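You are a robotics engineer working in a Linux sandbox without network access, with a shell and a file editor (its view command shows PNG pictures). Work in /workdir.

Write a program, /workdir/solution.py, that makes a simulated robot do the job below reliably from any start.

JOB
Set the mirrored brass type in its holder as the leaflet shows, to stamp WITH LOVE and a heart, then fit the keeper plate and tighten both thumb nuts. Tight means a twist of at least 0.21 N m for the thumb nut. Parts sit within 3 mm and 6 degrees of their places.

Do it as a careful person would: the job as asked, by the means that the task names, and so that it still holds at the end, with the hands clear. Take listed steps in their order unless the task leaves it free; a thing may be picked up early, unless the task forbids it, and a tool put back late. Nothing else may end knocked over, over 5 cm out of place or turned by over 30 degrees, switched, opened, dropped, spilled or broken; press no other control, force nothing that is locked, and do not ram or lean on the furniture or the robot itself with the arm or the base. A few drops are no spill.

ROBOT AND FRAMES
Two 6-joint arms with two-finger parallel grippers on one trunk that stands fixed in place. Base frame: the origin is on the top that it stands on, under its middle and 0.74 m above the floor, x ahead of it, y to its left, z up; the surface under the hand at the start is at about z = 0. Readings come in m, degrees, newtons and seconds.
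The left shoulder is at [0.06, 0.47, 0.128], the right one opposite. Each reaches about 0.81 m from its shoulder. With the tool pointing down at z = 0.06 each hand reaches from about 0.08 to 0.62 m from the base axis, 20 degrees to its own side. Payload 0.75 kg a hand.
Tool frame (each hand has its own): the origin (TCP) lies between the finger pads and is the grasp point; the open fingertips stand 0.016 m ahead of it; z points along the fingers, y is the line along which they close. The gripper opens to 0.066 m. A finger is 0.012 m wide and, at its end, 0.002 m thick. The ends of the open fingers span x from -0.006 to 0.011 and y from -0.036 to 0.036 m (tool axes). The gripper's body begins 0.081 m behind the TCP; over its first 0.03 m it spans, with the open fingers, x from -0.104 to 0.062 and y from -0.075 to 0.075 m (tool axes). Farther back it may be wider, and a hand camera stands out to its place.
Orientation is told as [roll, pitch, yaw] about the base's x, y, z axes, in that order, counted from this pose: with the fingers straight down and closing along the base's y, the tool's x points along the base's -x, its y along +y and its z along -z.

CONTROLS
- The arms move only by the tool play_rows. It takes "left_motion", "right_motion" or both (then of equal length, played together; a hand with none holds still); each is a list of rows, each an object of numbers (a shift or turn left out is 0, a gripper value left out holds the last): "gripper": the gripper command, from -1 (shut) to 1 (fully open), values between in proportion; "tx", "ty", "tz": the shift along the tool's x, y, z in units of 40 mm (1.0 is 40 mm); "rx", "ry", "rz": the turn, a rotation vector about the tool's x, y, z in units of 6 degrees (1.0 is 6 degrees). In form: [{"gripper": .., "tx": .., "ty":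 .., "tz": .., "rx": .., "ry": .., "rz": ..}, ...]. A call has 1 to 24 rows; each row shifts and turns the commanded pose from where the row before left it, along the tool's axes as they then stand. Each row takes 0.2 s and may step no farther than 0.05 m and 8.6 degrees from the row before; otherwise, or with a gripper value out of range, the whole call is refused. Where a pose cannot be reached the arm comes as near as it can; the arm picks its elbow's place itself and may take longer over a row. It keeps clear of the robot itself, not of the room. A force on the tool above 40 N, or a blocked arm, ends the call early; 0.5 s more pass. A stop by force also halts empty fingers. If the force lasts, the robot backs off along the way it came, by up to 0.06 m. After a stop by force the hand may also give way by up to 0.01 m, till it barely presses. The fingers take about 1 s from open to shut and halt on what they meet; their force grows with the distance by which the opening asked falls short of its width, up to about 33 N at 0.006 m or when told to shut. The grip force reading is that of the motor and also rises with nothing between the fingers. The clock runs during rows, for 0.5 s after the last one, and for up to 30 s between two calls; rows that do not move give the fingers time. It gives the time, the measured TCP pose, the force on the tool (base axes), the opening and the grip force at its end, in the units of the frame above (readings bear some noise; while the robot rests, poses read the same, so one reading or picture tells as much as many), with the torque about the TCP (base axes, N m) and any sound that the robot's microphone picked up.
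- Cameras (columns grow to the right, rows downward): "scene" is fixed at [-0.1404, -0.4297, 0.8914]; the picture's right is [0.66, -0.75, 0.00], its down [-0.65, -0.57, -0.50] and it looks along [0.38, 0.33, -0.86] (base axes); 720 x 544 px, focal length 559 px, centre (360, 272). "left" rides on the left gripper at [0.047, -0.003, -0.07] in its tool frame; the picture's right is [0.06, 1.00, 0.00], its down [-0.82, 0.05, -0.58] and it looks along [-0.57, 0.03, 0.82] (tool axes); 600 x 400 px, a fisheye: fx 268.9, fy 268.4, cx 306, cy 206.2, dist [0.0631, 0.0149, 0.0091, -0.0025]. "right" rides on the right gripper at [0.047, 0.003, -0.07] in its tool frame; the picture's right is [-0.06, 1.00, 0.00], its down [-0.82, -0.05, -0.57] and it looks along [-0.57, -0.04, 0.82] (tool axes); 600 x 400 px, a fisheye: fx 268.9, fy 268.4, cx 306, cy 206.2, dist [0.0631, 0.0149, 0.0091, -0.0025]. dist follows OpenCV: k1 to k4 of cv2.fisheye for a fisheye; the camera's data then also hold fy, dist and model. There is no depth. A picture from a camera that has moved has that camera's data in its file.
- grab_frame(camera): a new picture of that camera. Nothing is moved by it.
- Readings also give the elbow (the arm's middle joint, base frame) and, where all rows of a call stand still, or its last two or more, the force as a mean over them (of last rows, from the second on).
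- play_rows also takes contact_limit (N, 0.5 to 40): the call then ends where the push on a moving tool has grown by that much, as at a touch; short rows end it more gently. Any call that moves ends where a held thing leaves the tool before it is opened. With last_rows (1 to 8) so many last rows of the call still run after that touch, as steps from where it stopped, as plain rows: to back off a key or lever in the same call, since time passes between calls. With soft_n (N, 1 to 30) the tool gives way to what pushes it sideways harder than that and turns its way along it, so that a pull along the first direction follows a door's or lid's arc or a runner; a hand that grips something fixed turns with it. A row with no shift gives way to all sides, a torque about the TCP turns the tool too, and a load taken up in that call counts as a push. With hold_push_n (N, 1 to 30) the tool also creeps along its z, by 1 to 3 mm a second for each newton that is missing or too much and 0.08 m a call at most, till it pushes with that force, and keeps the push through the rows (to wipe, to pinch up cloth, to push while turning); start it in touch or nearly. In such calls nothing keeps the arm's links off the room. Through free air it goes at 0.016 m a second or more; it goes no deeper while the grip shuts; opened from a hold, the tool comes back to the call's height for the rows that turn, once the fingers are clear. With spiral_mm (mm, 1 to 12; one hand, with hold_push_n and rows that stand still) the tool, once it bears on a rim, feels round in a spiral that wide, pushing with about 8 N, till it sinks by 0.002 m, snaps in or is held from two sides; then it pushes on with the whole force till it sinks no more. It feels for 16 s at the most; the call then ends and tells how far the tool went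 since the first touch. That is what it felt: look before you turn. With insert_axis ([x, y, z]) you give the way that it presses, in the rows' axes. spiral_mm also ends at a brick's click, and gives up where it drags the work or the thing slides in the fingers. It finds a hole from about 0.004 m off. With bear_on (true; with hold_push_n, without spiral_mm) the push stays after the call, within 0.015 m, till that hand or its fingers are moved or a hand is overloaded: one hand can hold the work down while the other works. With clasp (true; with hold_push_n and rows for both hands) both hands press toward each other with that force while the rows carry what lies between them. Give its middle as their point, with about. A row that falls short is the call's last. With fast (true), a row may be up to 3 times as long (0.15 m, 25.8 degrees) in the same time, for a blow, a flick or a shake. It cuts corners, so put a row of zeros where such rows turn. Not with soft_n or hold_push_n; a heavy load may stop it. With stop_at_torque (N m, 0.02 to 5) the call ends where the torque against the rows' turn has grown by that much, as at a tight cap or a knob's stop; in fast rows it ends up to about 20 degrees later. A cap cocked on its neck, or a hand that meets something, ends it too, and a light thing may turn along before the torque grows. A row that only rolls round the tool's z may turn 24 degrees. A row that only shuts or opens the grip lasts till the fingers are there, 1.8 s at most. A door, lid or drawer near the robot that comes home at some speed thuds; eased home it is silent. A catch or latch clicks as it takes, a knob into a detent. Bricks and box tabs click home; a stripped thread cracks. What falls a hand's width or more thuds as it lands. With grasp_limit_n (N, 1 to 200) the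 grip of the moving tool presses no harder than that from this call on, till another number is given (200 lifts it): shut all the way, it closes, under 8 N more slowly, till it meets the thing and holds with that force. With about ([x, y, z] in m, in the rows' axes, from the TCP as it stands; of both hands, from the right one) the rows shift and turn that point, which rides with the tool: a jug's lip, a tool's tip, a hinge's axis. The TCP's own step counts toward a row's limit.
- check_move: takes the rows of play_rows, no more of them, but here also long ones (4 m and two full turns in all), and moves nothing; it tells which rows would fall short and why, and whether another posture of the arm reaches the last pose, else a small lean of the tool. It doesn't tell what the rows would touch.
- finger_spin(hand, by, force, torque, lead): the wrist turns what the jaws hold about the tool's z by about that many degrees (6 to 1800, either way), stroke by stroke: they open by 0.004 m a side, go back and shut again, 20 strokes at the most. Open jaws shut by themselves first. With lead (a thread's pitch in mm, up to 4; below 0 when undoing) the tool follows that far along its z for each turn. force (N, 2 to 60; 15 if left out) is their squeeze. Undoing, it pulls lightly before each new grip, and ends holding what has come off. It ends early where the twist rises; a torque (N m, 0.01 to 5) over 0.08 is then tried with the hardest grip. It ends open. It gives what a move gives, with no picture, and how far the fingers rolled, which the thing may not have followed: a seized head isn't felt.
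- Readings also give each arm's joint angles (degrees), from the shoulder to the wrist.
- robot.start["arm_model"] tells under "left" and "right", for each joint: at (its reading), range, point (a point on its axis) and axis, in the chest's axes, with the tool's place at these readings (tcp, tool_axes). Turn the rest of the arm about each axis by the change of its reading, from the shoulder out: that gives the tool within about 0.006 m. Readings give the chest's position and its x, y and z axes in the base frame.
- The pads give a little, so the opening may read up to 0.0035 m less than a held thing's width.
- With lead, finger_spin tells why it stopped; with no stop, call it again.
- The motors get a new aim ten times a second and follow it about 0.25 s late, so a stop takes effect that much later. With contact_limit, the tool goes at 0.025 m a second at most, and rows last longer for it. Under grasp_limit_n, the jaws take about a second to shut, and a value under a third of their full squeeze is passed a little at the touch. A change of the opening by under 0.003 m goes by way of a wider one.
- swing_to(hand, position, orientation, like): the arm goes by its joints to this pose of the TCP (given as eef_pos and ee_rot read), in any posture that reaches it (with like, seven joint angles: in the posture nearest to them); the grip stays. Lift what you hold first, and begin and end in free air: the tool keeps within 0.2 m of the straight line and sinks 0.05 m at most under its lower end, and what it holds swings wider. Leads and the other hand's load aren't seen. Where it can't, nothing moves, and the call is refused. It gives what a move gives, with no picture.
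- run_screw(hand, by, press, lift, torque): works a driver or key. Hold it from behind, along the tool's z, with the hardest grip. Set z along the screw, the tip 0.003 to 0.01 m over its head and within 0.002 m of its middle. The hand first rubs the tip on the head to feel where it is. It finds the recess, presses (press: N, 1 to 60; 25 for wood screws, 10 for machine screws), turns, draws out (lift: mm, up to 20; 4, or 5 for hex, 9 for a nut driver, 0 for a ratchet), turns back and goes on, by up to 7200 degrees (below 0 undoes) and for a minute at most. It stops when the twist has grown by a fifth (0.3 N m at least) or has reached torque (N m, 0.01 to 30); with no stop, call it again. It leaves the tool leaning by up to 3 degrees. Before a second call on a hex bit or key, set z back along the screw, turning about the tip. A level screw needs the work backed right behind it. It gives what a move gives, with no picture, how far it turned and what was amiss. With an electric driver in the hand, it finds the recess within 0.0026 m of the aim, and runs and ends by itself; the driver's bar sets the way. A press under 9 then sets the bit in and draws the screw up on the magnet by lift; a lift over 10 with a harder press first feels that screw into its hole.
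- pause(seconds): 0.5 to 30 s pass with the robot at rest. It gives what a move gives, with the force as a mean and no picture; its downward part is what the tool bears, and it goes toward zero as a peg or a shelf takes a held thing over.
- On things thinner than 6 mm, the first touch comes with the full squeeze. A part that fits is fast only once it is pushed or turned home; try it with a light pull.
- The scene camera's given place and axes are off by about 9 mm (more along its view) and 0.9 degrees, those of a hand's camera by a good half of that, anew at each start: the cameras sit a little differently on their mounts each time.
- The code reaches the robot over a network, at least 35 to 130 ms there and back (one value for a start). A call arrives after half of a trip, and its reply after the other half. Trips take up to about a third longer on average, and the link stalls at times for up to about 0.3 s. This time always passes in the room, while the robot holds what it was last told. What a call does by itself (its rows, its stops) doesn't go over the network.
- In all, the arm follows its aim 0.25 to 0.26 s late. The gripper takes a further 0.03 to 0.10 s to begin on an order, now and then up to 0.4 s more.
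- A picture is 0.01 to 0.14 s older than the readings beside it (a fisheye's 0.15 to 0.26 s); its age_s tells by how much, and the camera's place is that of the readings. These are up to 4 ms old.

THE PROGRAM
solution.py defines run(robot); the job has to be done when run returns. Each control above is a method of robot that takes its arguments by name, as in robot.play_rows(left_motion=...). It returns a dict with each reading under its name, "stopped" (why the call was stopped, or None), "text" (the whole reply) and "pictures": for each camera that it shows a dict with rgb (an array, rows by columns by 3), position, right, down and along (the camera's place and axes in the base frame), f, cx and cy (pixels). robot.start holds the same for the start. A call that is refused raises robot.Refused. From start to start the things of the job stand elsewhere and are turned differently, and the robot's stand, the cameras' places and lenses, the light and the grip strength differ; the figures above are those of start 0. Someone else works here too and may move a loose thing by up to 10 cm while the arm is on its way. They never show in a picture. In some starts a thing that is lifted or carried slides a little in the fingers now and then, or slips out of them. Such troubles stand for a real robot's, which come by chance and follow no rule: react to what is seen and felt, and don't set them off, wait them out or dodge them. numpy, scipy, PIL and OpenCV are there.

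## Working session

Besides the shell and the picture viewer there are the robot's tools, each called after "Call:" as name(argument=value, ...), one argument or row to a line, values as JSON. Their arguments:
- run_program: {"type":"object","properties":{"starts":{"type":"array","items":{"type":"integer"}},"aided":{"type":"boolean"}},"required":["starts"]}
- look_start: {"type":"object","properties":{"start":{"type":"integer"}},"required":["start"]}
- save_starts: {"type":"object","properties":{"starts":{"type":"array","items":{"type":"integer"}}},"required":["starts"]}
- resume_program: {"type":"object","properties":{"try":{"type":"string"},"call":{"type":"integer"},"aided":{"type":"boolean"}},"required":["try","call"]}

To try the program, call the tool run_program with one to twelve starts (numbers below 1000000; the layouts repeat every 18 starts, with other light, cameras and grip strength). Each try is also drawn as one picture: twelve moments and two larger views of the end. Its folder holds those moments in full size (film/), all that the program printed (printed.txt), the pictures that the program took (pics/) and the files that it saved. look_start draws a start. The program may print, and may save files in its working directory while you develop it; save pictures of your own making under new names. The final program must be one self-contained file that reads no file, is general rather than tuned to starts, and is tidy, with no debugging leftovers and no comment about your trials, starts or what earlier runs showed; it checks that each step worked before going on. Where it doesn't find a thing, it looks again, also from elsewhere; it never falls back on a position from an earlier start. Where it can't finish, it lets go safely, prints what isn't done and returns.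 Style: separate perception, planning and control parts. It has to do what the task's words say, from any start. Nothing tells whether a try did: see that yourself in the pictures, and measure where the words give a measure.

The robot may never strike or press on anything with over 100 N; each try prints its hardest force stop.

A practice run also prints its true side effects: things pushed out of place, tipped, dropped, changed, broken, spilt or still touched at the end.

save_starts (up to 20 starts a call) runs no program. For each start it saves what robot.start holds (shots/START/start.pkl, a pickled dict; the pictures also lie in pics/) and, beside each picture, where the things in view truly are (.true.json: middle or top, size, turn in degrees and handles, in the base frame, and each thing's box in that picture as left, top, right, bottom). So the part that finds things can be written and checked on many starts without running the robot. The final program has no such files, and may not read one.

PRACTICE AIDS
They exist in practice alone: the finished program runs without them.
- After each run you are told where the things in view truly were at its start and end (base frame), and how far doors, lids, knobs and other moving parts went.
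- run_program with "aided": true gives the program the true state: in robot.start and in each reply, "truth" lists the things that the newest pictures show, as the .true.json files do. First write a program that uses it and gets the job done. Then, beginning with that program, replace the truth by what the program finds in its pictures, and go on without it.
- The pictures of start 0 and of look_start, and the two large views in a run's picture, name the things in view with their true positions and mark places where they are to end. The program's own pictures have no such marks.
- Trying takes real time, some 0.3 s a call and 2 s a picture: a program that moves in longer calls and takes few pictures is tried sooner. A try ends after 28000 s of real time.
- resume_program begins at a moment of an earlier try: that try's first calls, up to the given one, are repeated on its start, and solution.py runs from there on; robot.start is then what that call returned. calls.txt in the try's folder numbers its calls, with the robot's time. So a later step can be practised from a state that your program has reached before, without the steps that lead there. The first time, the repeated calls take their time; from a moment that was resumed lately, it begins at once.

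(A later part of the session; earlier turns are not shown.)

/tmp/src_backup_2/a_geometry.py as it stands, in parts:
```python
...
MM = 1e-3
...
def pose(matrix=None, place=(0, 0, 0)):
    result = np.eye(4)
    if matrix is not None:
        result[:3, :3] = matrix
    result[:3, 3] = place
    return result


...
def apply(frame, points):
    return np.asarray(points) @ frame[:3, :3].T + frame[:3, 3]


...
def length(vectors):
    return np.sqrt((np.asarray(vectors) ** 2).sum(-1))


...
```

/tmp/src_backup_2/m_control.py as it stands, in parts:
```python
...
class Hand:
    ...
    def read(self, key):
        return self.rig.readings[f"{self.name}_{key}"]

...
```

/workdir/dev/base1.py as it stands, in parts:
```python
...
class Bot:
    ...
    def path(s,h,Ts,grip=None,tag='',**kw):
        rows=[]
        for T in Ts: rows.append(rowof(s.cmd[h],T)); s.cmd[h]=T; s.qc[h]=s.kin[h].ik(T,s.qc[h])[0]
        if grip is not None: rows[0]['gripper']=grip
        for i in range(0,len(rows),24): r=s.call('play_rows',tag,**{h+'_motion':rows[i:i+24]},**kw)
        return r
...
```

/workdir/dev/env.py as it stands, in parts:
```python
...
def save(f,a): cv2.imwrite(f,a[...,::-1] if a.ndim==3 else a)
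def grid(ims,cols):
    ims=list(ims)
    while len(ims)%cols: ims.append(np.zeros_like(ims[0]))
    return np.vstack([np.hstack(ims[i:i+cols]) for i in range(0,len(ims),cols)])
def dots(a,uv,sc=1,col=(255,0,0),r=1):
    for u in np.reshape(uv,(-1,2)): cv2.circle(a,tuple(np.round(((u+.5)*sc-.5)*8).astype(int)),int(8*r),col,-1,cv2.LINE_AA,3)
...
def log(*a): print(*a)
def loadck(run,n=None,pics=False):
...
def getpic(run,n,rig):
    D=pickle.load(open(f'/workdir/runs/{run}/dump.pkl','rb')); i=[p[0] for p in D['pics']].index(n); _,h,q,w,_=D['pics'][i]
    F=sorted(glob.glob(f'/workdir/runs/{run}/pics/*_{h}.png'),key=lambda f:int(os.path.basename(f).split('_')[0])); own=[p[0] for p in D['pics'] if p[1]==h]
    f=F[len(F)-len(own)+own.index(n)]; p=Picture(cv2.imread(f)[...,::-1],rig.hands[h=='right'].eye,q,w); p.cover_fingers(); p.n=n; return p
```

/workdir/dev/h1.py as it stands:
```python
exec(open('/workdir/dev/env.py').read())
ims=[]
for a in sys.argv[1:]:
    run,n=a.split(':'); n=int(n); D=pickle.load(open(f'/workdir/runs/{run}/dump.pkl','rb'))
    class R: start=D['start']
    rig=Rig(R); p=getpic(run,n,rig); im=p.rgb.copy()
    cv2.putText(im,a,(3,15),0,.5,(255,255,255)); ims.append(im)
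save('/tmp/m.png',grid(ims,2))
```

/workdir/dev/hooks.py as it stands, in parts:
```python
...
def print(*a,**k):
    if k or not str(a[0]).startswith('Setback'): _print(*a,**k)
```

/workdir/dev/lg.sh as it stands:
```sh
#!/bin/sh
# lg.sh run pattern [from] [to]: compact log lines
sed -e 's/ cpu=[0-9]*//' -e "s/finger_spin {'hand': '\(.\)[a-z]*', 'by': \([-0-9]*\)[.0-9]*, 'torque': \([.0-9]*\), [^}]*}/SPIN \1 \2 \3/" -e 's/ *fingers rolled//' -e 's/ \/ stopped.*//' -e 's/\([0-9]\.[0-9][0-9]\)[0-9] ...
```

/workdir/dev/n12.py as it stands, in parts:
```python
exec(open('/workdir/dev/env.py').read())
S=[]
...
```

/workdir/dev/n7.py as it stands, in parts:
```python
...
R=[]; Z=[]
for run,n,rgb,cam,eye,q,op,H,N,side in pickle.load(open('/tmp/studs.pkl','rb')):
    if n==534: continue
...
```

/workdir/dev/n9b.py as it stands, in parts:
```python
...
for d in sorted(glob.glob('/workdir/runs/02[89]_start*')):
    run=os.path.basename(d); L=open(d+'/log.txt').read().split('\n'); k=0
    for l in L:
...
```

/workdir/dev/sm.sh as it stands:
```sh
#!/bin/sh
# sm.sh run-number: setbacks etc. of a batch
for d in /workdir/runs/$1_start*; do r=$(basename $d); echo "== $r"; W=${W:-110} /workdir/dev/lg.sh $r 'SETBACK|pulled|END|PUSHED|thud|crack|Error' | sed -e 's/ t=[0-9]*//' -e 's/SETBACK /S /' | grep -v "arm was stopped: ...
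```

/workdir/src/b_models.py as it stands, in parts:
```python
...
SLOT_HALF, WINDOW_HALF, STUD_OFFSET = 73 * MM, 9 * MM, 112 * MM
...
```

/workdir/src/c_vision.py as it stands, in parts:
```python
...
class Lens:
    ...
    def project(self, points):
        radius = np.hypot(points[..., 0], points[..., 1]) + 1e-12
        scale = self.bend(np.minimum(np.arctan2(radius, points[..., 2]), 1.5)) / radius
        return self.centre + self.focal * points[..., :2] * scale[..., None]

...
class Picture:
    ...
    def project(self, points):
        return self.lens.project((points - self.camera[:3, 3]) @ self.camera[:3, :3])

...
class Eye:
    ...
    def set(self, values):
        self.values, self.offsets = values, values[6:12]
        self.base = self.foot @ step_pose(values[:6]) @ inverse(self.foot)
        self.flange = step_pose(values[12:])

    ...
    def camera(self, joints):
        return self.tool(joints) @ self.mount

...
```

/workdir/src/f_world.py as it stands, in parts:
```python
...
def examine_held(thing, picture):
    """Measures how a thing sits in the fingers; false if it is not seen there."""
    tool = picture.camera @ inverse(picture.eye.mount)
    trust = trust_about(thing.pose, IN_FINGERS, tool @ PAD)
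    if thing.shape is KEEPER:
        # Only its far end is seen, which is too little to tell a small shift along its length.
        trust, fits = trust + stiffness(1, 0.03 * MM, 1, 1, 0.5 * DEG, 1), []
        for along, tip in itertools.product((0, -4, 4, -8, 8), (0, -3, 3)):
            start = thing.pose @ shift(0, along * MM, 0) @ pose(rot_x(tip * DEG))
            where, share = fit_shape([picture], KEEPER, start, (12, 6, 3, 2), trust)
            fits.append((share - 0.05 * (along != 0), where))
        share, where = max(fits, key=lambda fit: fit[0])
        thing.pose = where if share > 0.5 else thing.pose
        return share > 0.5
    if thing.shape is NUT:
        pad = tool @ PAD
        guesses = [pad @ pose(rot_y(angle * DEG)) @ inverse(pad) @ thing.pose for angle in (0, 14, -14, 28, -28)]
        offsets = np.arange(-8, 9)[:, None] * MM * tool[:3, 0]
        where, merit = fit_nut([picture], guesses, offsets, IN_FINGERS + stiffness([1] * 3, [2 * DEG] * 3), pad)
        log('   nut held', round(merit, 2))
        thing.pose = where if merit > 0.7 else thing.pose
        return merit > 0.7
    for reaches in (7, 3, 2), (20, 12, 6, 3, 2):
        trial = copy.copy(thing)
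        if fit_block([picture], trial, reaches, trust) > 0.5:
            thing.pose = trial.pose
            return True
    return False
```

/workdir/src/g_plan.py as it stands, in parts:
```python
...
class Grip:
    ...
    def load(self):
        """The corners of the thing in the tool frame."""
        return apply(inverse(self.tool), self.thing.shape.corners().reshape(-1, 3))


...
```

Call:
run_program(
  starts=[54,56,58,59,60,62,63,68,69,70,71,73],
)

```text
start 54: the program ran to its end; ended at 764 s after 455 calls; force stops 0; side effects: none; picture: runs/031_start54/film.png
truly, at the start (base frame, m): steel type holder middle [0.237, -0.061, 0.027], turned -104.0 degrees; letter w type block middle [0.203, 0.108, 0.025], turned 180.0 degrees; letter i type block middle [0.437, -0.322, 0.025], turned -43.0 degrees; letter t type block middle [0.157, -0.349, 0.017], turned 71.0 degrees; letter h type block middle [0.152, -0.262, 0.017], turned -146.0 degrees; blank type block middle [0.34, 0.264, 0.021], turned 135.0 degrees; letter o type block middle [0.387, 0.039, 0.025], turned 15.0 degrees; letter v type block middle [0.416, -0.291, 0.025], turned -92.0 degrees; letter e type block middle [0.236, -0.262, 0.025], turned -105.0 degrees; heart type block middle [0.19, 0.315, 0.017], turned 110.0 degrees; black keeper plate middle [0.34, -0.04, 0.023], turned -90.0 degrees; thumb nut middle [0.4, 0.244, 0.015], turned 180.0 degrees; thumb nut middle [0.398, -0.253, 0.015], turned -21.0 degrees; letter s type block middle [0.35, 0.16, 0.025], turned -90.0 degrees; type board middle [0.32, -0.04, 0.01], turned -90.0 degrees; letter n type block middle [0.295, 0.16, 0.025], turned -90.0 degrees
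truly, at the end (base frame, m): steel type holder middle [0.237, -0.061, 0.027], turned -104.0 degrees; letter w type block middle [0.221, -0.124, 0.039], turned -104.0 degrees; letter i type block middle [0.225, -0.111, 0.039], turned 76.0 degrees; letter t type block middle [0.228, -0.097, 0.039], turned -104.0 degrees; letter h type block middle [0.231, -0.083, 0.039], turned -103.0 degrees; blank type block middle [0.236, -0.069, 0.035], turned -104.0 degrees; letter l type block middle [0.239, -0.054, 0.039], turned -104.0 degrees; letter o type block middle [0.242, -0.041, 0.039], turned -104.0 degrees; letter v type block middle [0.245, -0.027, 0.039], turned -104.0 degrees; letter e type block middle [0.249, -0.013, 0.039], turned -104.0 degrees; heart type block middle [0.252, 0.002, 0.039], turned -104.0 degrees; black keeper plate middle [0.237, -0.062, 0.032], turned -104.0 degrees; thumb nut middle [0.264, 0.047, 0.041], turned 122.0 degrees; thumb nut middle [0.21, -0.17, 0.041], turned -14.0 degrees; letter a type block middle [0.24, 0.19, 0.025], turned -90.0 degrees; letter s type block middle [0.35, 0.16, 0.025], turned -90.0 degrees
END []

start 56: the program ran to its end; ended at 1054 s after 591 calls; force stops 0; side effects: none; picture: runs/031_start56/film.png
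truly, at the start (base frame, m): steel type holder middle [0.204, 0.052, 0.027], turned -90.0 degrees; letter w type block middle [0.094, 0.346, 0.017], turned -170.0 degrees; letter i type block middle [0.123, -0.263, 0.007], turned -173.0 degrees; letter t type block middle [0.368, -0.129, 0.025], turned -109.0 degrees; letter h type block middle [0.129, 0.05, 0.007], turned 26.0 degrees; blank type block middle [0.262, 0.345, 0.021], turned 152.0 degrees; letter l type block middle [0.143, -0.195, 0.017], turned -97.0 degrees; letter o type block middle [0.117, 0.109, 0.017], turned 36.0 degrees; letter v type block middle [0.248, -0.28, 0.007], turned -69.0 degrees; letter e type block middle [0.203, -0.248, 0.025], turned -134.0 degrees; heart type block middle [0.154, 0.229, 0.025], turned 0.0 degrees; black keeper plate middle [0.292, 0.052, 0.023], turned -90.0 degrees; thumb nut middle [0.329, 0.358, 0.015], turned -118.0 degrees; thumb nut middle [0.384, -0.054, 0.015], turned -55.0 degrees; type board middle [0.272, 0.052, 0.01], turned -90.0 degrees; type leaflet middle [0.552, 0.114, 0.133], turned -92.0 degrees
truly, at the end (base frame, m): steel type holder middle [0.203, 0.048, 0.027], turned -90.0 degrees; letter w type block middle [0.202, -0.016, 0.039], turned -90.0 degrees; letter i type block middle [0.203, -0.002, 0.039], turned -90.0 degrees; letter t type block middle [0.203, 0.012, 0.039], turned -90.0 degrees; letter h type block middle [0.202, 0.027, 0.039], turned -90.0 degrees; blank type block middle [0.202, 0.041, 0.035], turned 90.0 degrees; letter l type block middle [0.203, 0.055, 0.039], turned -90.0 degrees; letter o type block middle [0.202, 0.069, 0.039], turned 90.0 degrees; letter v type block middle [0.202, 0.083, 0.039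], turned -90.0 degrees; letter e type block middle [0.202, 0.097, 0.039], turned -90.0 degrees; heart type block middle [0.202, 0.112, 0.039], turned -90.0 degrees; black keeper plate middle [0.202, 0.048, 0.032], turned -90.0 degrees; thumb nut middle [0.203, 0.16, 0.041], turned -170.0 degrees; thumb nut middle [0.202, -0.064, 0.041], turned -67.0 degrees; letter a type block middle [0.191, 0.281, 0.025], turned -90.0 degrees; letter n type block middle [0.246, 0.252, 0.025], turned -90.0 degrees
END []

start 58: the program ran to its end; ended at 844 s after 493 calls; force stops 0; side effects: none; picture: runs/031_start58/film.png
truly, at the start (base frame, m): steel type holder middle [0.145, -0.019, 0.026], turned 82.0 degrees; letter w type block middle [0.23, 0.092, 0.025], turned -115.0 degrees; letter i type block middle [0.118, -0.31, 0.007], turned -166.0 degrees; letter t type block middle [0.312, -0.151, 0.025], turned -36.0 degrees; letter h type block middle [0.363, -0.24, 0.025], turned 142.0 degrees; blank type block middle [0.337, -0.017, 0.021], turned 137.0 degrees; letter l type block middle [0.241, -0.14, 0.025], turned 69.0 degrees; letter o type block middle [0.065, 0.324, 0.017], turned 6.0 degrees; letter v type block middle [0.244, -0.097, 0.025], turned -8.0 degrees; letter e type block middle [0.384, -0.289, 0.025], turned -39.0 degrees; heart type block middle [0.089, 0.247, 0.017], turned -98.0 degrees; black keeper plate middle [0.29, 0.01, 0.023], turned -90.0 degrees; thumb nut middle [0.058, 0.122, 0.007], turned -6.0 degrees; thumb nut middle [0.2, 0.156, 0.015], turned -145.0 degrees; letter s type block middle [0.3, 0.21, 0.025], turned -90.0 degrees; type leaflet middle [0.528, -0.016, 0.133], turned -87.0 degrees
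truly, at the end (base frame, m): steel type holder middle [0.14, -0.019, 0.025], turned 84.0 degrees; letter w type block middle [0.13, -0.084, 0.036], turned -96.0 degrees; letter i type block middle [0.132, -0.07, 0.036], turned -96.0 degrees; letter t type block middle [0.133, -0.056, 0.036], turned -96.0 degrees; letter h type block middle [0.135, -0.042, 0.037], turned -96.0 degrees; blank type block middle [0.137, -0.028, 0.033], turned 84.0 degrees; letter l type block middle [0.138, -0.012, 0.037], turned -96.0 degrees; letter o type block middle [0.14, 0.002, 0.037], turned 84.0 degrees; letter v type block middle [0.142, 0.016, 0.038], turned -96.0 degrees; letter e type block middle [0.143, 0.029, 0.038], turned -96.0 degrees; heart type block middle [0.145, 0.045, 0.038], turned -96.0 degrees; black keeper plate middle [0.14, -0.019, 0.031], turned -96.0 degrees; thumb nut middle [0.15, 0.092, 0.042], turned -39.0 degrees; thumb nut middle [0.125, -0.13, 0.038], turned -61.0 degrees; letter a type block middle [0.191, 0.24, 0.025], turned -90.0 degrees; letter n type block middle [0.246, 0.21, 0.025], turned -90.0 degrees
END []

start 59: the program ran to its end; ended at 920 s after 528 calls; force stops 0; side effects: none; picture: runs/031_start59/film.png
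truly, at the start (base frame, m): steel type holder middle [0.252, 0.06, 0.027], turned -90.0 degrees; letter w type block middle [0.16, 0.3, 0.009], turned -90.0 degrees; letter i type block middle [0.154, -0.039, 0.017], turned 106.0 degrees; letter t type block middle [0.439, 0.108, 0.025], turned -42.0 degrees; letter h type block middle [0.431, -0.236, 0.025], turned 86.0 degrees; blank type block middle [0.111, 0.302, 0.013], turned 138.0 degrees; letter l type block middle [0.227, -0.335, 0.017], turned 128.0 degrees; letter o type block middle [0.262, 0.404, 0.007], turned 43.0 degrees; letter v type block middle [0.268, -0.259, 0.017], turned 90.0 degrees; letter e type block middle [0.405, -0.132, 0.025], turned 114.0 degrees; heart type block middle [0.141, 0.229, 0.017], turned -3.0 degrees; black keeper plate middle [0.34, 0.06, 0.023], turned -90.0 degrees; thumb nut middle [0.191, 0.185, 0.01], turned 164.0 degrees; thumb nut middle [0.393, 0.004, 0.015], turned -17.0 degrees; letter n type block middle [0.295, 0.26, 0.025], turned -90.0 degrees; letter s type block middle [0.35, 0.26, 0.025], turned -90.0 degrees
truly, at the end (base frame, m): steel type holder middle [0.252, 0.06, 0.027], turned -90.0 degrees; letter w type block middle [0.252, -0.005, 0.039], turned -90.0 degrees; letter i type block middle [0.252, 0.01, 0.039], turned 90.0 degrees; letter t type block middle [0.252, 0.024, 0.039], turned -90.0 degrees; letter h type block middle [0.252, 0.038, 0.039], turned 90.0 degrees; blank type block middle [0.252, 0.052, 0.035], turned 90.0 degrees; letter l type block middle [0.252, 0.066, 0.039], turned -90.0 degrees; letter o type block middle [0.252, 0.081, 0.039], turned 91.0 degrees; letter v type block middle [0.252, 0.095, 0.039],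 turned -89.0 degrees; letter e type block middle [0.252, 0.11, 0.039], turned -89.0 degrees; heart type block middle [0.252, 0.124, 0.039], turned -90.0 degrees; black keeper plate middle [0.251, 0.061, 0.032], turned -90.0 degrees; thumb nut middle [0.252, 0.172, 0.041], turned -75.0 degrees; thumb nut middle [0.252, -0.052, 0.041], turned 149.0 degrees; letter a type block middle [0.24, 0.29, 0.025], turned -90.0 degrees; letter n type block middle [0.295, 0.26, 0.025], turned -90.0 degrees
END []

start 60: the program ran to its end; ended at 985 s after 559 calls; force stops 0; side effects: none; picture: runs/031_start60/film.png
truly, at the start (base frame, m): steel type holder middle [0.202, -0.04, 0.027], turned -90.0 degrees; letter w type block middle [0.22, 0.303, 0.009], turned -15.0 degrees; letter i type block middle [0.353, -0.159, 0.025], turned -133.0 degrees; letter t type block middle [0.413, -0.245, 0.007], turned 157.0 degrees; letter h type block middle [0.342, -0.266, 0.025], turned -75.0 degrees; blank type block middle [0.198, 0.296, 0.007], turned -97.0 degrees; letter l type block middle [0.002, -0.141, 0.017], turned 41.0 degrees; letter o type block middle [0.079, 0.234, 0.017], turned 75.0 degrees; letter v type block middle [0.124, -0.356, 0.007], turned -169.0 degrees; letter e type block middle [0.104, -0.086, 0.017], turned -110.0 degrees; heart type block middle [0.344, 0.25, 0.025], turned -78.0 degrees; black keeper plate middle [0.29, -0.04, 0.023], turned -90.0 degrees; thumb nut middle [0.102, 0.138, 0.007], turned -153.0 degrees; thumb nut middle [0.268, -0.413, 0.007], turned 113.0 degrees; type board middle [0.27, -0.04, 0.01], turned -90.0 degrees; letter s type block middle [0.3, 0.16, 0.025], turned -90.0 degrees
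truly, at the end (base frame, m): steel type holder middle [0.202, -0.041, 0.027], turned -90.0 degrees; letter w type block middle [0.203, -0.105, 0.039], turned -90.0 degrees; letter i type block middle [0.203, -0.091, 0.039], turned -90.0 degrees; letter t type block middle [0.203, -0.077, 0.039], turned -90.0 degrees; letter h type block middle [0.203, -0.063, 0.039], turned -90.0 degrees; blank type block middle [0.203, -0.049, 0.035], turned 90.0 degrees; letter l type block middle [0.203, -0.034, 0.039], turned -90.0 degrees; letter o type block middle [0.203, -0.02, 0.039], turned 90.0 degrees; letter v type block middle [0.203, -0.006, 0.039], turned -90.0 degrees; letter e type block middle [0.203, 0.008, 0.039], turned -90.0 degrees; heart type block middle [0.203, 0.024, 0.039], turned -90.0 degrees; black keeper plate middle [0.203, -0.041, 0.032], turned -90.0 degrees; thumb nut middle [0.202, 0.071, 0.041], turned -176.0 degrees; thumb nut middle [0.202, -0.153, 0.041], turned 130.0 degrees; letter a type block middle [0.19, 0.19, 0.025], turned -90.0 degrees; letter n type block middle [0.245, 0.16, 0.025], turned -90.0 degrees
END []

start 62: the program ran to its end; ended at 1031 s after 664 calls; force stops 0; side effects: none; picture: runs/031_start62/film.png
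truly, at the start (base frame, m): steel type holder middle [0.252, 0.06, 0.027], turned -90.0 degrees; letter w type block middle [0.419, 0.278, 0.025], turned 28.0 degrees; letter i type block middle [0.419, -0.246, 0.025], turned 57.0 degrees; letter t type block middle [0.284, -0.134, 0.025], turned -26.0 degrees; letter h type block middle [0.25, -0.228, 0.025], turned 98.0 degrees; blank type block middle [0.144, 0.14, 0.013], turned 158.0 degrees; letter l type block middle [0.396, 0.081, 0.025], turned -132.0 degrees; letter o type block middle [0.432, 0.093, 0.025], turned -162.0 degrees; letter v type block middle [0.345, -0.248, 0.025], turned 144.0 degrees; letter e type block middle [0.151, 0.023, 0.017], turned 32.0 degrees; heart type block middle [0.377, 0.288, 0.025], turned -98.0 degrees; black keeper plate middle [0.34, 0.06, 0.023], turned -90.0 degrees; thumb nut middle [0.431, 0.03, 0.015], turned -44.0 degrees; thumb nut middle [0.445, -0.116, 0.012], turned -63.0 degrees; letter n type block middle [0.295, 0.26, 0.025], turned -90.0 degrees; letter s type block middle [0.35, 0.26, 0.025], turned -90.0 degrees
truly, at the end (base frame, m): steel type holder middle [0.25, 0.059, 0.027], turned -90.0 degrees; letter w type block middle [0.25, -0.006, 0.039], turned -91.0 degrees; letter i type block middle [0.25, 0.008, 0.039], turned 89.0 degrees; letter t type block middle [0.25, 0.023, 0.039], turned -91.0 degrees; letter h type block middle [0.25, 0.037, 0.039], turned 89.0 degrees; blank type block middle [0.25, 0.052, 0.035], turned 90.0 degrees; letter l type block middle [0.25, 0.066, 0.039], turned -90.0 degrees; letter o type block middle [0.25, 0.08, 0.039], turned 90.0 degrees; letter v type block middle [0.25, 0.094, 0.039], turned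 -90.0 degrees; letter e type block middle [0.25, 0.108, 0.039], turned -90.0 degrees; heart type block middle [0.25, 0.124, 0.039], turned -90.0 degrees; black keeper plate middle [0.25, 0.058, 0.032], turned -90.0 degrees; thumb nut middle [0.251, 0.171, 0.041], turned 129.0 degrees; thumb nut middle [0.25, -0.053, 0.041], turned -132.0 degrees; letter a type block middle [0.24, 0.291, 0.025], turned -90.0 degrees; letter n type block middle [0.295, 0.261, 0.025], turned -90.0 degrees
END []

start 63: the program ran to its end; ended at 825 s after 475 calls; force stops 0; side effects: none; picture: runs/031_start63/film.png
truly, at the start (base frame, m): steel type holder middle [0.202, 0.06, 0.027], turned -90.0 degrees; letter w type block middle [0.384, 0.115, 0.025], turned -97.0 degrees; letter i type block middle [0.388, 0.068, 0.025], turned -83.0 degrees; letter t type block middle [0.232, -0.189, 0.025], turned 159.0 degrees; letter h type block middle [0.424, 0.045, 0.009], turned 105.0 degrees; blank type block middle [0.335, 0.049, 0.021], turned -86.0 degrees; letter l type block middle [0.117, -0.196, 0.009], turned 89.0 degrees; letter o type block middle [0.209, 0.419, 0.017], turned 63.0 degrees; letter v type block middle [0.207, -0.288, 0.017], turned -77.0 degrees; letter e type block middle [0.116, 0.054, 0.017], turned 89.0 degrees; heart type block middle [0.367, 0.399, 0.017], turned 68.0 degrees; black keeper plate middle [0.29, 0.06, 0.023], turned -90.0 degrees; thumb nut middle [0.075, 0.247, 0.007], turned 102.0 degrees; thumb nut middle [0.356, -0.025, 0.015], turned 113.0 degrees; letter s type block middle [0.3, 0.26, 0.025], turned -90.0 degrees; type board middle [0.27, 0.06, 0.01], turned -90.0 degrees
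truly, at the end (base frame, m): steel type holder middle [0.201, 0.06, 0.027], turned -90.0 degrees; letter w type block middle [0.201, -0.005, 0.039], turned -90.0 degrees; letter i type block middle [0.201, 0.009, 0.039], turned -90.0 degrees; letter t type block middle [0.201, 0.023, 0.039], turned -91.0 degrees; letter h type block middle [0.201, 0.037, 0.039], turned 89.0 degrees; blank type block middle [0.202, 0.052, 0.035], turned -90.0 degrees; letter l type block middle [0.201, 0.066, 0.039], turned -89.0 degrees; letter o type block middle [0.201, 0.08, 0.039], turned 90.0 degrees; letter v type block middle [0.201, 0.096, 0.039], turned -90.0 degrees; letter e type block middle [0.201, 0.11, 0.039], turned -90.0 degrees; heart type block middle [0.201, 0.125, 0.039], turned -90.0 degrees; black keeper plate middle [0.201, 0.06, 0.032], turned -90.0 degrees; thumb nut middle [0.201, 0.172, 0.041], turned 97.0 degrees; thumb nut middle [0.202, -0.052, 0.041], turned 88.0 degrees; letter a type block middle [0.19, 0.29, 0.025], turned -90.0 degrees; letter n type block middle [0.245, 0.26, 0.025], turned -90.0 degrees
END []

start 68: the program ran to its end; ended at 876 s after 508 calls; force stops 0; side effects: none; picture: runs/031_start68/film.png
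truly, at the start (base frame, m): steel type holder middle [0.191, -0.04, 0.026], turned -51.0 degrees; letter w type block middle [0.308, 0.171, 0.025], turned 107.0 degrees; letter i type block middle [0.386, -0.032, 0.025], turned 41.0 degrees; letter t type block middle [0.171, -0.256, 0.017], turned -79.0 degrees; letter h type block middle [0.325, -0.174, 0.025], turned -108.0 degrees; blank type block middle [0.435, 0.284, 0.021], turned 38.0 degrees; letter l type block middle [0.435, -0.189, 0.025], turned -46.0 degrees; letter o type block middle [0.233, 0.121, 0.025], turned 28.0 degrees; letter v type block middle [0.153, -0.292, 0.017], turned 108.0 degrees; letter e type block middle [0.185, -0.347, 0.017], turned 27.0 degrees; heart type block middle [0.277, 0.311, 0.025], turned -28.0 degrees; black keeper plate middle [0.34, 0.01, 0.023], turned -90.0 degrees; thumb nut middle [0.445, -0.021, 0.012], turned 25.0 degrees; thumb nut middle [0.263, -0.335, 0.007], turned 141.0 degrees; letter s type block middle [0.35, 0.21, 0.025], turned -90.0 degrees; letter a type block middle [0.24, 0.24, 0.025], turned -90.0 degrees
truly, at the end (base frame, m): steel type holder middle [0.187, -0.041, 0.026], turned -52.0 degrees; letter w type block middle [0.225, -0.092, 0.04], turned -52.0 degrees; letter i type block middle [0.216, -0.081, 0.04], turned 128.0 degrees; letter t type block middle [0.208, -0.07, 0.039], turned -52.0 degrees; letter h type block middle [0.199, -0.059, 0.039], turned -52.0 degrees; blank type block middle [0.191, -0.048, 0.034], turned -52.0 degrees; letter l type block middle [0.181, -0.036, 0.038], turned -52.0 degrees; letter o type block middle [0.173, -0.025, 0.037], turned 128.0 degrees; letter v type block middle [0.164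, -0.014, 0.036], turned -52.0 degrees; letter e type block middle [0.155, -0.002, 0.036], turned -52.0 degrees; heart type block middle [0.146, 0.01, 0.035], turned -52.0 degrees; black keeper plate middle [0.185, -0.041, 0.032], turned -52.0 degrees; thumb nut middle [0.255, -0.129, 0.045], turned 85.0 degrees; thumb nut middle [0.117, 0.047, 0.036], turned -178.0 degrees; letter a type block middle [0.24, 0.24, 0.025], turned -90.0 degrees; letter n type block middle [0.295, 0.21, 0.025], turned -90.0 degrees
END []

start 69: the program ran to its end; ended at 1280 s after 807 calls; force stops 0; side effects: none; picture: runs/031_start69/film.png
truly, at the start (base frame, m): steel type holder middle [0.162, -0.099, 0.019], turned 88.0 degrees; letter w type block middle [0.234, 0.233, 0.025], turned -115.0 degrees; letter i type block middle [0.27, -0.093, 0.025], turned -63.0 degrees; letter t type block middle [0.465, -0.175, 0.007], turned -174.0 degrees; letter h type block middle [0.347, -0.33, 0.015], turned 13.0 degrees; blank type block middle [0.47, 0.056, 0.007], turned 31.0 degrees; letter l type block middle [0.426, -0.122, 0.025], turned 134.0 degrees; letter o type block middle [0.467, -0.02, 0.007], turned 139.0 degrees; letter v type block middle [0.258, -0.134, 0.025], turned 30.0 degrees; letter e type block middle [0.396, -0.002, 0.025], turned -154.0 degrees; heart type block middle [0.334, 0.312, 0.017], turned -167.0 degrees; black keeper plate middle [0.343, -0.039, 0.023], turned -90.0 degrees; thumb nut middle [0.417, 0.197, 0.015], turned -171.0 degrees; thumb nut middle [0.255, -0.031, 0.015], turned -134.0 degrees; letter s type block middle [0.352, 0.161, 0.025], turned -89.0 degrees; letter n type block middle [0.297, 0.16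, 0.025], turned -89.0 degrees
truly, at the end (base frame, m): steel type holder middle [0.162, -0.099, 0.019], turned 88.0 degrees; letter w type block middle [0.16, -0.164, 0.031], turned -92.0 degrees; letter i type block middle [0.16, -0.149, 0.031], turned -92.0 degrees; letter t type block middle [0.161, -0.135, 0.031], turned -93.0 degrees; letter h type block middle [0.161, -0.121, 0.031], turned 87.0 degrees; blank type block middle [0.162, -0.107, 0.027], turned 88.0 degrees; letter l type block middle [0.163, -0.092, 0.031], turned -92.0 degrees; letter o type block middle [0.163, -0.078, 0.031], turned -90.0 degrees; letter v type block middle [0.164, -0.063, 0.031], turned -92.0 degrees; letter e type block middle [0.164, -0.049, 0.031], turned -92.0 degrees; heart type block middle [0.165, -0.034, 0.031], turned -92.0 degrees; black keeper plate middle [0.163, -0.099, 0.024], turned -92.0 degrees; thumb nut middle [0.166, 0.013, 0.033], turned 163.0 degrees; thumb nut middle [0.159, -0.211, 0.033], turned -155.0 degrees; letter a type block middle [0.241, 0.19, 0.025], turned -89.0 degrees; letter n type block middle [0.297, 0.16, 0.025], turned -89.0 degrees
END []

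start 70: the program ran to its end; ended at 955 s after 542 calls; force stops 0; side effects: none; picture: runs/031_start70/film.png
truly, at the start (base frame, m): steel type holder middle [0.202, 0.01, 0.027], turned -90.0 degrees; letter w type block middle [0.334, 0.17, 0.025], turned -123.0 degrees; letter i type block middle [0.419, 0.017, 0.007], turned -168.0 degrees; letter t type block middle [0.298, -0.359, 0.017], turned -68.0 degrees; letter h type block middle [0.374, -0.05, 0.025], turned 28.0 degrees; blank type block middle [0.338, 0.038, 0.021], turned -68.0 degrees; letter l type block middle [0.414, -0.221, 0.009], turned 85.0 degrees; letter o type block middle [0.093, 0.052, 0.017], turned 121.0 degrees; letter v type block middle [0.34, -0.27, 0.025], turned -56.0 degrees; letter e type block middle [0.161, -0.216, 0.025], turned -124.0 degrees; heart type block middle [0.108, 0.07, 0.007], turned -11.0 degrees; black keeper plate middle [0.29, 0.01, 0.023], turned -90.0 degrees; thumb nut middle [0.369, 0.33, 0.009], turned 106.0 degrees; type board middle [0.27, 0.01, 0.01], turned -90.0 degrees; letter s type block middle [0.3, 0.21, 0.025], turned -90.0 degrees; type leaflet middle [0.538, -0.036, 0.133], turned -93.0 degrees
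truly, at the end (base frame, m): steel type holder middle [0.202, 0.01, 0.027], turned -90.0 degrees; letter w type block middle [0.201, -0.054, 0.039], turned -90.0 degrees; letter i type block middle [0.201, -0.04, 0.039], turned -90.0 degrees; letter t type block middle [0.201, -0.026, 0.039], turned -90.0 degrees; letter h type block middle [0.201, -0.012, 0.039], turned 90.0 degrees; blank type block middle [0.201, 0.002, 0.035], turned -90.0 degrees; letter l type block middle [0.201, 0.017, 0.039], turned -90.0 degrees; letter o type block middle [0.201, 0.031, 0.039], turned 90.0 degrees; letter v type block middle [0.201, 0.045, 0.039], turned -90.0 degrees; letter e type block middle [0.201, 0.059, 0.039], turned -90.0 degrees; heart type block middle [0.201, 0.075, 0.039], turned -90.0 degrees; black keeper plate middle [0.201, 0.011, 0.032], turned -90.0 degrees; thumb nut middle [0.202, 0.122, 0.041], turned -57.0 degrees; thumb nut middle [0.201, -0.102, 0.041], turned -40.0 degrees; letter a type block middle [0.19, 0.24, 0.025], turned -90.0 degrees; letter n type block middle [0.245, 0.21, 0.025], turned -90.0 degrees
END []

start 71: the program ran to its end; ended at 832 s after 483 calls; force stops 0; side effects: none; picture: runs/031_start71/film.png
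truly, at the start (base frame, m): steel type holder middle [0.132, 0.026, 0.025], turned -71.0 degrees; letter w type block middle [0.121, 0.342, 0.017], turned 14.0 degrees; letter i type block middle [0.306, -0.294, 0.017], turned -17.0 degrees; letter t type block middle [0.165, -0.176, 0.025], turned 41.0 degrees; letter h type block middle [0.249, -0.203, 0.025], turned -42.0 degrees; blank type block middle [0.341, 0.269, 0.021], turned 33.0 degrees; letter l type block middle [0.218, -0.244, 0.025], turned 45.0 degrees; letter o type block middle [0.362, 0.144, 0.025], turned -146.0 degrees; letter v type block middle [0.277, -0.249, 0.025], turned 95.0 degrees; letter e type block middle [0.116, -0.176, 0.017], turned -57.0 degrees; heart type block middle [0.075, 0.337, 0.017], turned 179.0 degrees; black keeper plate middle [0.29, 0.06, 0.023], turned -90.0 degrees; thumb nut middle [0.345, 0.377, 0.011], turned 110.0 degrees; thumb nut middle [0.346, -0.003, 0.015], turned 11.0 degrees; type board middle [0.27, 0.06, 0.01], turned -90.0 degrees; type leaflet middle [0.547, 0.056, 0.133], turned -92.0 degrees
truly, at the end (base frame, m): steel type holder middle [0.13, 0.025, 0.025], turned -71.0 degrees; letter w type block middle [0.149, -0.036, 0.039], turned -71.0 degrees; letter i type block middle [0.144, -0.023, 0.038], turned 109.0 degrees; letter t type block middle [0.14, -0.01, 0.038], turned -71.0 degrees; letter h type block middle [0.135, 0.005, 0.037], turned -71.0 degrees; blank type block middle [0.131, 0.018, 0.033], turned -72.0 degrees; letter l type block middle [0.126, 0.031, 0.037], turned -71.0 degrees; letter o type block middle [0.122, 0.045, 0.036], turned 109.0 degrees; letter v type block middle [0.117, 0.059, 0.036], turned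 -71.0 degrees; letter e type block middle [0.113, 0.072, 0.035], turned -71.0 degrees; heart type block middle [0.108, 0.086, 0.035], turned -71.0 degrees; black keeper plate middle [0.129, 0.024, 0.031], turned -71.0 degrees; thumb nut middle [0.093, 0.131, 0.036], turned -55.0 degrees; thumb nut middle [0.164, -0.081, 0.043], turned 18.0 degrees; letter a type block middle [0.19, 0.29, 0.025], turned -90.0 degrees; letter n type block middle [0.245, 0.26, 0.025], turned -90.0 degrees
END []

start 73: the program ran to its end; ended at 907 s after 560 calls; force stops 0; side effects: none; picture: runs/031_start73/film.png
truly, at the start (base frame, m): steel type holder middle [0.152, -0.018, 0.024], turned 72.0 degrees; letter w type block middle [0.167, 0.195, 0.017], turned 163.0 degrees; letter i type block middle [0.294, -0.067, 0.025], turned 29.0 degrees; letter t type block middle [0.245, -0.347, 0.017], turned 135.0 degrees; letter h type block middle [0.292, -0.001, 0.025], turned 149.0 degrees; blank type block middle [0.405, 0.094, 0.021], turned -153.0 degrees; letter l type block middle [0.32, -0.236, 0.025], turned -4.0 degrees; letter o type block middle [0.239, 0.368, 0.017], turned 124.0 degrees; letter v type block middle [0.173, -0.344, 0.017], turned -11.0 degrees; letter e type block middle [0.255, 0.003, 0.025], turned -83.0 degrees; heart type block middle [0.267, 0.314, 0.025], turned 78.0 degrees; black keeper plate middle [0.34, 0.01, 0.023], turned -90.0 degrees; thumb nut middle [0.45, 0.015, 0.009], turned 94.0 degrees; thumb nut middle [0.255, 0.098, 0.015], turned 25.0 degrees; type board middle [0.32, 0.01, 0.01], turned -90.0 degrees; letter n type block middle [0.295, 0.21, 0.025], turned -90.0 degrees
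truly, at the end (base frame, m): steel type holder middle [0.149, -0.017, 0.023], turned 73.0 degrees; letter w type block middle [0.129, -0.078, 0.034], turned -107.0 degrees; letter i type block middle [0.133, -0.065, 0.034], turned 73.0 degrees; letter t type block middle [0.137, -0.051, 0.034], turned -107.0 degrees; letter h type block middle [0.141, -0.038, 0.035], turned 73.0 degrees; blank type block middle [0.145, -0.025, 0.031], turned 73.0 degrees; letter l type block middle [0.149, -0.01, 0.035], turned -107.0 degrees; letter o type block middle [0.153, 0.003, 0.036], turned 73.0 degrees; letter v type block middle [0.157, 0.017, 0.036], turned -107.0 degrees; letter e type block middle [0.162, 0.03, 0.036], turned -107.0 degrees; heart type block middle [0.166, 0.044, 0.036], turned -107.0 degrees; black keeper plate middle [0.148, -0.015, 0.029], turned -107.0 degrees; thumb nut middle [0.18, 0.09, 0.04], turned -31.0 degrees; thumb nut middle [0.115, -0.124, 0.036], turned 137.0 degrees; letter a type block middle [0.24, 0.24, 0.025], turned -90.0 degrees; letter n type block middle [0.295, 0.21, 0.025], turned -90.0 degrees
END []
```

```bash
cd /workdir; cp -r src /tmp/src_backup_3; ls runs/031_start69 runs/031_start69/film; cat runs/031_start69/printed.txt | tail -5 | cut -c1-300; H=16 W=120 dev/sm.sh 031 | sed -e 's/pulled \[.* \([.0-9]* [.0-9]*\) *\].*/P \1/' | tr '\n' ';' | sed 's/==/\n==/g' | cut -c1-1100
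```

```text
runs/031_start69:
calls.txt
ck.pkl
dump.pkl
film
film.png
log.txt
pics
printed.txt
solution.py

runs/031_start69/film:
00_0s.png
01_34s.png
02_103s.png
03_146s.png
04_205s.png
05_321s.png
06_444s.png
07_681s.png
08_796s.png
09_932s.png
10_1146s.png
11_1280s.png
END []

== 031_start54;[93] S the T is not where it was;[364] P 0.34 0.35;[452] P 0.34 0.39;[455] END [];
== 031_start56;[95] S the right hand does not get down to the block;[156] S the block is not where it was;[174] S the block has slipped out;[235] S the L has slipped out;[486] P 0.33 0.39;[510] holder [-1.75 -2.83 0.34 -0.09 -0.02 -0.56] 0.9 PUSHED 1.52 0;[588] P 0.35 0.36;[591] END [];
== 031_start58;[385] holder [-3.34 0.2 -0.2 -0.06 0.04 0.36] 0.75 PUSHED 1.49 0;[391] P 0.38 0.36;[490] P 0.31 0.43;[493] END [];
== 031_start59;[70] S the left hand does not get down to the block;[438] P 0.3 0.42;[525] P 0.33 0.41;[528] END [];
== 031_start60;[49] S the right arm fell short;[92] S the block has slipped out;[327] S the E has slipped out;[476] pulled [0.3 0.3] 24.9;[556] P 0.12 0.43;[559] END [];
== 031_start62;[320] holder [-1.97 -4.01 -0.05 0.01 0.01 -0.38] 0.62 PUSHED 1.08 0;[342] holder [ 1.29 3.83 0.11 -0.02 -0.02 -0.16] 0.72 PUSHED 1.31 0;[360] S the nut does not go onto the stud;[492] S the holder is not where it was;[564] P 0.28 0.38;[661] P 0.33 0.34;[664] END [];
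== 031_start63;[392] pulled [0.3 0.32] 25.3;[472] P 0.3 0.29;[475] END [];
== 031_start68;[409] P 0.3 0.37;[505] P 0.3 0.33;[508] END [];
== 031_start69;[194] S the block is not between the fingers;[381] holder [ 0.14 -2.05 -0.04 -0.05 -0.01 0.14] 0.74 PUSHED 1.31 0;[455] P 0.4 0.41;[467] holder [-0.01 3.21 0.3 -0.06 -0.02 -0.33] 0.68 PUSHED 1.33 0;[530] S the nut does not go onto the stud;[560] S the nut sits askew in the fingers;[804] P 0.18 0.49;[807] END [];
== 031_start70;[107] S the block is not where it was;[456] P 0.32 0.32;[539] P 0.3 0.35;[542] END [];
== 031_start71;[68] holder [ 0.18 8.3 -0.47 0.08 -0.03 -0.6 ] 0.87 PUSHED 1.73 0;[85] holder [-0.23 -8.14 -0.04 0.03 -0.02 0.83] 0.73 PUSHED 1.52 0;[215] S the heart is not where it was;[386] P 0.36 0.39;[391] S the nut is not where it was;[480] P 0.31 0.36;[483] END [];
== 031_start73;[316] holder [-1.55 7.45 -0.22 -0.05 0.01 -0.22] 0.67 PUSHED 1.34 0;[322] S the nut does not sit on its stud;[330] holder [-2.29 -9.69 -0.13 -0.03 0.01 1.02] 0.52 PUSHED 0.86 0;[403] holder [ 0.03 4.02 0.01 -0.01 0. 0.02] 0.69 PUSHED 1.47 0;[466] P 0.3 0.38;[557] P 0.31 0.35;[560] END [];
```

```bash
cd /workdir/dev; W=150 ./lg.sh 031_start71 'holder|row' 49 125; echo; W=120 ./lg.sh 031_start62 'holder|sits|SETB' 305 500 | awk 'NR<14||/PUSHED|SETB|sits/'; echo; W=120 ./lg.sh 031_start69 'holder|sits|SETB' 455 804 | awk 'NR<5||/PUSHED|SETB|sits/'; echo; W=120 ./lg.sh 031_start73 'holder|sits|SETB|inspect|nut \[' 290 410; python3 h1.py 031_start71:68 031_start62:320 031_start69:467 031_start73:316
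```

```text
[68 t=124] holder [ 0.18 8.3 -0.47 0.08 -0.03 -0.6 ] 0.87 PUSHED 1.73 0
[76 t=136] holder [ 0.35 0.01 -0.19 0.03 -0.03 -0.16] 0.65 1.17 0
[76 t=136] row [] W:[-0.67 1.14]1
[85 t=152] holder [-0.23 -8.14 -0.04 0.03 -0.02 0.83] 0.73 PUSHED 1.52 0
[93 t=164] holder [ 0.34 0.48 0.28 0.07 0.01 -0.16] 0.69 1.37 0
[93 t=164] row [] W:[-0.7 0.86]-0 I:[-0.14 1.22]-0
[102 t=177] holder [ 0.59 -0.08 -0.25 0.01 -0.03 -0.98] 0.62 1.23 0
[110 t=191] holder [ 0.54 -0.03 -0.24 0.02 -0.04 -0.8 ] 0.6 1.21 0
[110 t=191] row [] W:[-0.47 0.56]0 I:[0.01 0.94]-0 T:[-0.4 1.34]-1
[118 t=205] holder [ 0.1 -0.11 -0.03 -0.01 -0.02 -0.06] 0.78 1.58 0

[308 t=494] holder [-0.84 -1.1 -0.02 0.02 0. -0.49] 0.59 1.03 0
[314 t=500] holder [-0.89 -0.92 -0.02 0.02 0. -0.5 ] 0.52 0.99 0
[320 t=507] holder [-1.97 -4.01 -0.05 0.01 0.01 -0.38] 0.62 PUSHED 1.08 0
[328 t=515] holder [ 1.09 -0. 0.11 -0.03 -0.01 -0.21] 0.53 1.13 0
[334 t=522] holder [ 0.71 -0. 0.07 -0.02 -0. -0.15] 0.56 1.14 0
[342 t=530] holder [ 1.29 3.83 0.11 -0.02 -0.02 -0.16] 0.72 PUSHED 1.31 0
[348 t=536] holder [ 0.08 -0.68 -0.03 0.02 -0. -0.22] 0.66 1.19 0
[356 t=544] holder [-0.09 -0.79 -0.03 0.02 -0. -0.09] 0.66 1.26 0
[360 t=550] SETBACK the nut does not go onto the stud
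[375 t=570] holder [-0.37 -0.59 -0.13 0.04 0.01 0.09] 0.61 0.97 0
[381 t=576] holder [-0.67 -0.44 0.08 -0.02 -0. 0.08] 0.67 1.04 0
[386 t=582] holder [ 0.03 -0.9 -0.02 0.02 0. 0.04] 0.48 0.93 0
[393 t=589] holder [ 0.07 -0.71 -0.03 0.02 -0. -0.13] 0.71 1.29 0
[433 t=632] sits [ 0.01 -2.13 -4.02 0.39 0.58 -0.07]
[492 t=747] SETBACK the holder is not where it was

[467 t=790] holder [-0.01 3.21 0.3 -0.06 -0.02 -0.33] 0.68 PUSHED 1.33 0
[473 t=797] holder [-0.32 0.42 0.09 -0.03 -0. 0.11] 0.68 1.28 0
[478 t=804] holder [ 0.02 0.35 0.04 -0.02 -0. -0.02] 0.62 1.27 0
[484 t=811] holder [ 0.56 0.08 0.02 -0.01 -0. -0.33] 0.68 1.45 0
[530 t=870] SETBACK the nut does not go onto the stud
[560 t=911] SETBACK the nut sits askew in the fingers
[593 t=956] SETBACK the nut sits askew in the fingers
[624 t=999] SETBACK the nut sits askew in the fingers
[659 t=1047] SETBACK the nut sits askew in the fingers
[694 t=1094] sits [ 0.36 0.26 -1.94 8.95 2.07 -0.11]
[697 t=1098] SETBACK the nut sits askew in the fingers
[736 t=1151] sits [-0.71 1.5 -5.34 -0.49 0.35 0.07]

[299 t=499] put nut [225. 165. 8.] [ 0.62 -0.77 0.87 -0.03 -0.32 -0.25]
[309 t=514] holder [-0.61 0.33 -0.06 -0.02 0. -0.07] 0.7 1.34 0
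[312 t=518] sits [ 0.03 -0.14 -5.7 1.46 -0.12 -0.03]
[316 t=523] holder [-1.55 7.45 -0.22 -0.05 0.01 -0.22] 0.67 PUSHED 1.34 0
[316 t=523] nut [0.47 1. ] [ 1.44 -4.89 0. ]
[322 t=533] inspect 1.46 [182. 90.41 46.26] 5
[322 t=533] SETBACK the nut does not sit on its stud
[330 t=544] holder [-2.29 -9.69 -0.13 -0.03 0.01 1.02] 0.52 PUSHED 0.86 0
[336 t=551] holder [ 0.78 -0.12 0.07 0.01 -0. 0.38] 0.71 1.22 0
[341 t=557] holder [ 0.74 0.02 -0. -0.01 0. 0.4 ] 0.69 1.23 0
[348 t=564] holder [ 0.42 -0.1 -0.01 -0. 0. 0.35] 0.68 1.2 0
[356 t=573] holder [ 0.56 -0.02 0.05 0.02 0. 0.43] 0.69 1.22 0
[364 t=581] holder [ 0.3 0.31 -0.03 -0.01 0. 0.29] 0.69 1.22 0
[370 t=588] holder [ 0.32 -0.1 0. 0. 0.01 0.24] 0.74 1.28 0
[378 t=596] holder [ 0.88 -0.16 0.02 0.01 0. 0.34] 0.73 1.22 0
[385 t=604] holder [ 0.22 0.03 0.04 0.01 -0. 0.16] 0.7 1.18 0
[390 t=610] holder [ 0.31 -0.28 -0. 0. 0. 0.1 ] 0.67 1.22 0
[395 t=615] holder [ 0.37 0.05 -0. -0. 0. 0.19] 0.7 1.22 0
[399 t=619] sits [ 2.86 -0.6 -4.76 -0.43 -0.11 0.4 ]
[403 t=625] holder [ 0.03 4.02 0.01 -0.01 0. 0.02] 0.69 PUSHED 1.47 0
[403 t=625] nut [1.18 1. ] [ 0.47 -1.51 -0.01]
```

View /tmp/m.png

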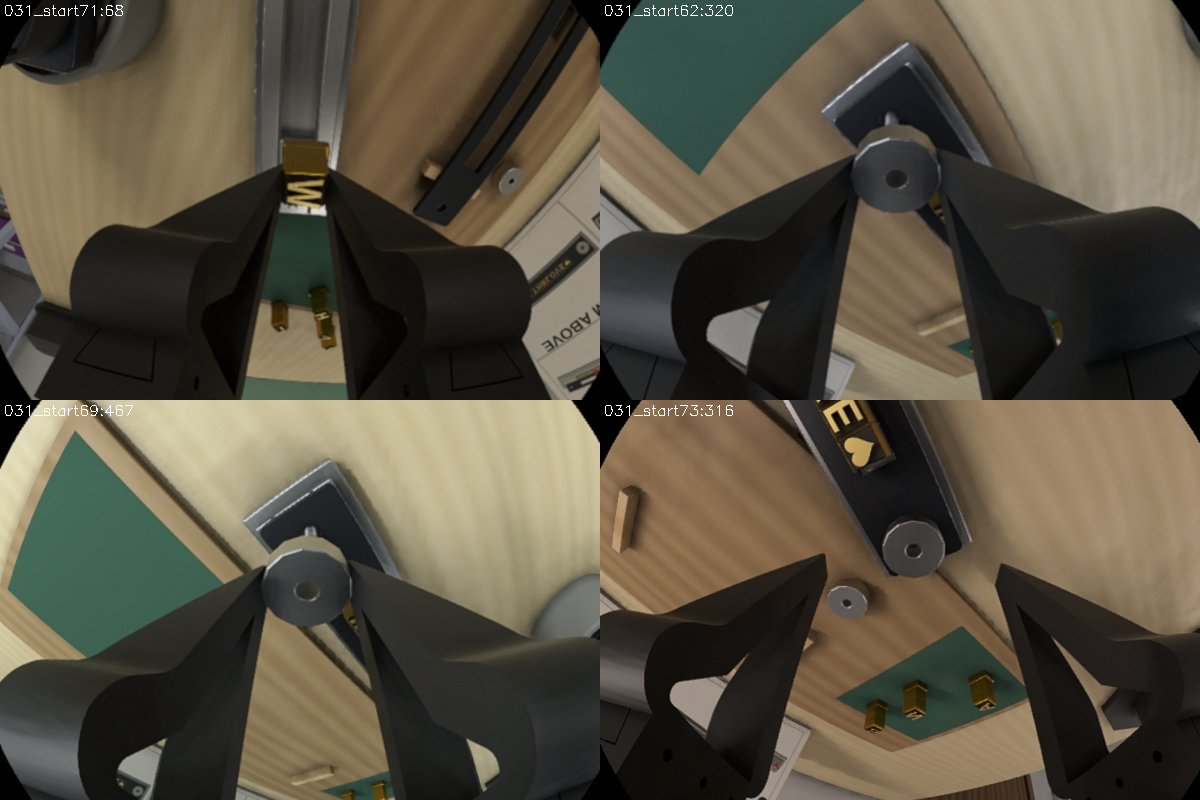

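```bash
cd /workdir/dev; cat > s1.py <<'E'
# collect the pictures in which a nut is presented to a stud
exec(open('/workdir/dev/env.py').read())
import re
C=[]
for d in sorted(glob.glob('/workdir/runs/03[01]_*')):
    run=os.path.basename(d); L=open(d+'/log.txt').read().split('\n'); seen=set()
    CK=pickle.load(open(d+'/ck.pkl','rb'))
    for i,l in enumerate(L):
        if '  holder ' in l and 'nut held' in L[i-2]:
            n=int(l[1:].split()[0]); k=max(c for c in CK if c<=n)
            if k in seen: continue
            seen.add(k); rig,w=loadck(run,n); p=getpic(run,n,rig)
            st=min((apply(w.holder.pose,(0,s*STUD_OFFSET,0)) for s in(1,-1)),key=lambda q:length(q-p.camera[:3,3]))
            C.append(dict(tag=f'{run[1:3]}_{run[9:]}:{n}',p=p,holder=w.holder.pose,stud=pose(w.holder.pose[:3,:3],st)))
pickle.dump(C,open('/tmp/studs.pkl','wb')); print(len(C))
ims=[]
for c in C[::-1][:40]:
    p=c['p']; u=p.project(apply(c['stud'],(0,0,33*MM))); o=np.round(u).astype(int)-25
    im=cv2.resize(cv2.getRectSubPix(p.rgb,(50,50),tuple(o+24.5)),None,fx=3.2,fy=3.2,interpolation=cv2.INTER_CUBIC); dots(im,p.project(apply(c['stud'],[(0,0,38*MM),(0,0,27*MM)]))-o,3.2,(255,0,0),1); cv2.putText(im,c['tag'],(2,12),0,.4,(255,255,0)); ims.append(im)
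save('/tmp/m.png',grid(ims,8))
E
python3 s1.py
```

```text
Traceback (most recent call last):
  File "/workdir/dev/s1.py", line 10, in <module>
    n=int(l[1:].split()[0]); k=max(c for c in CK if c<=n)
                               ~~~^^^^^^^^^^^^^^^^^^^^^^^
ValueError: max() iterable argument is empty
```

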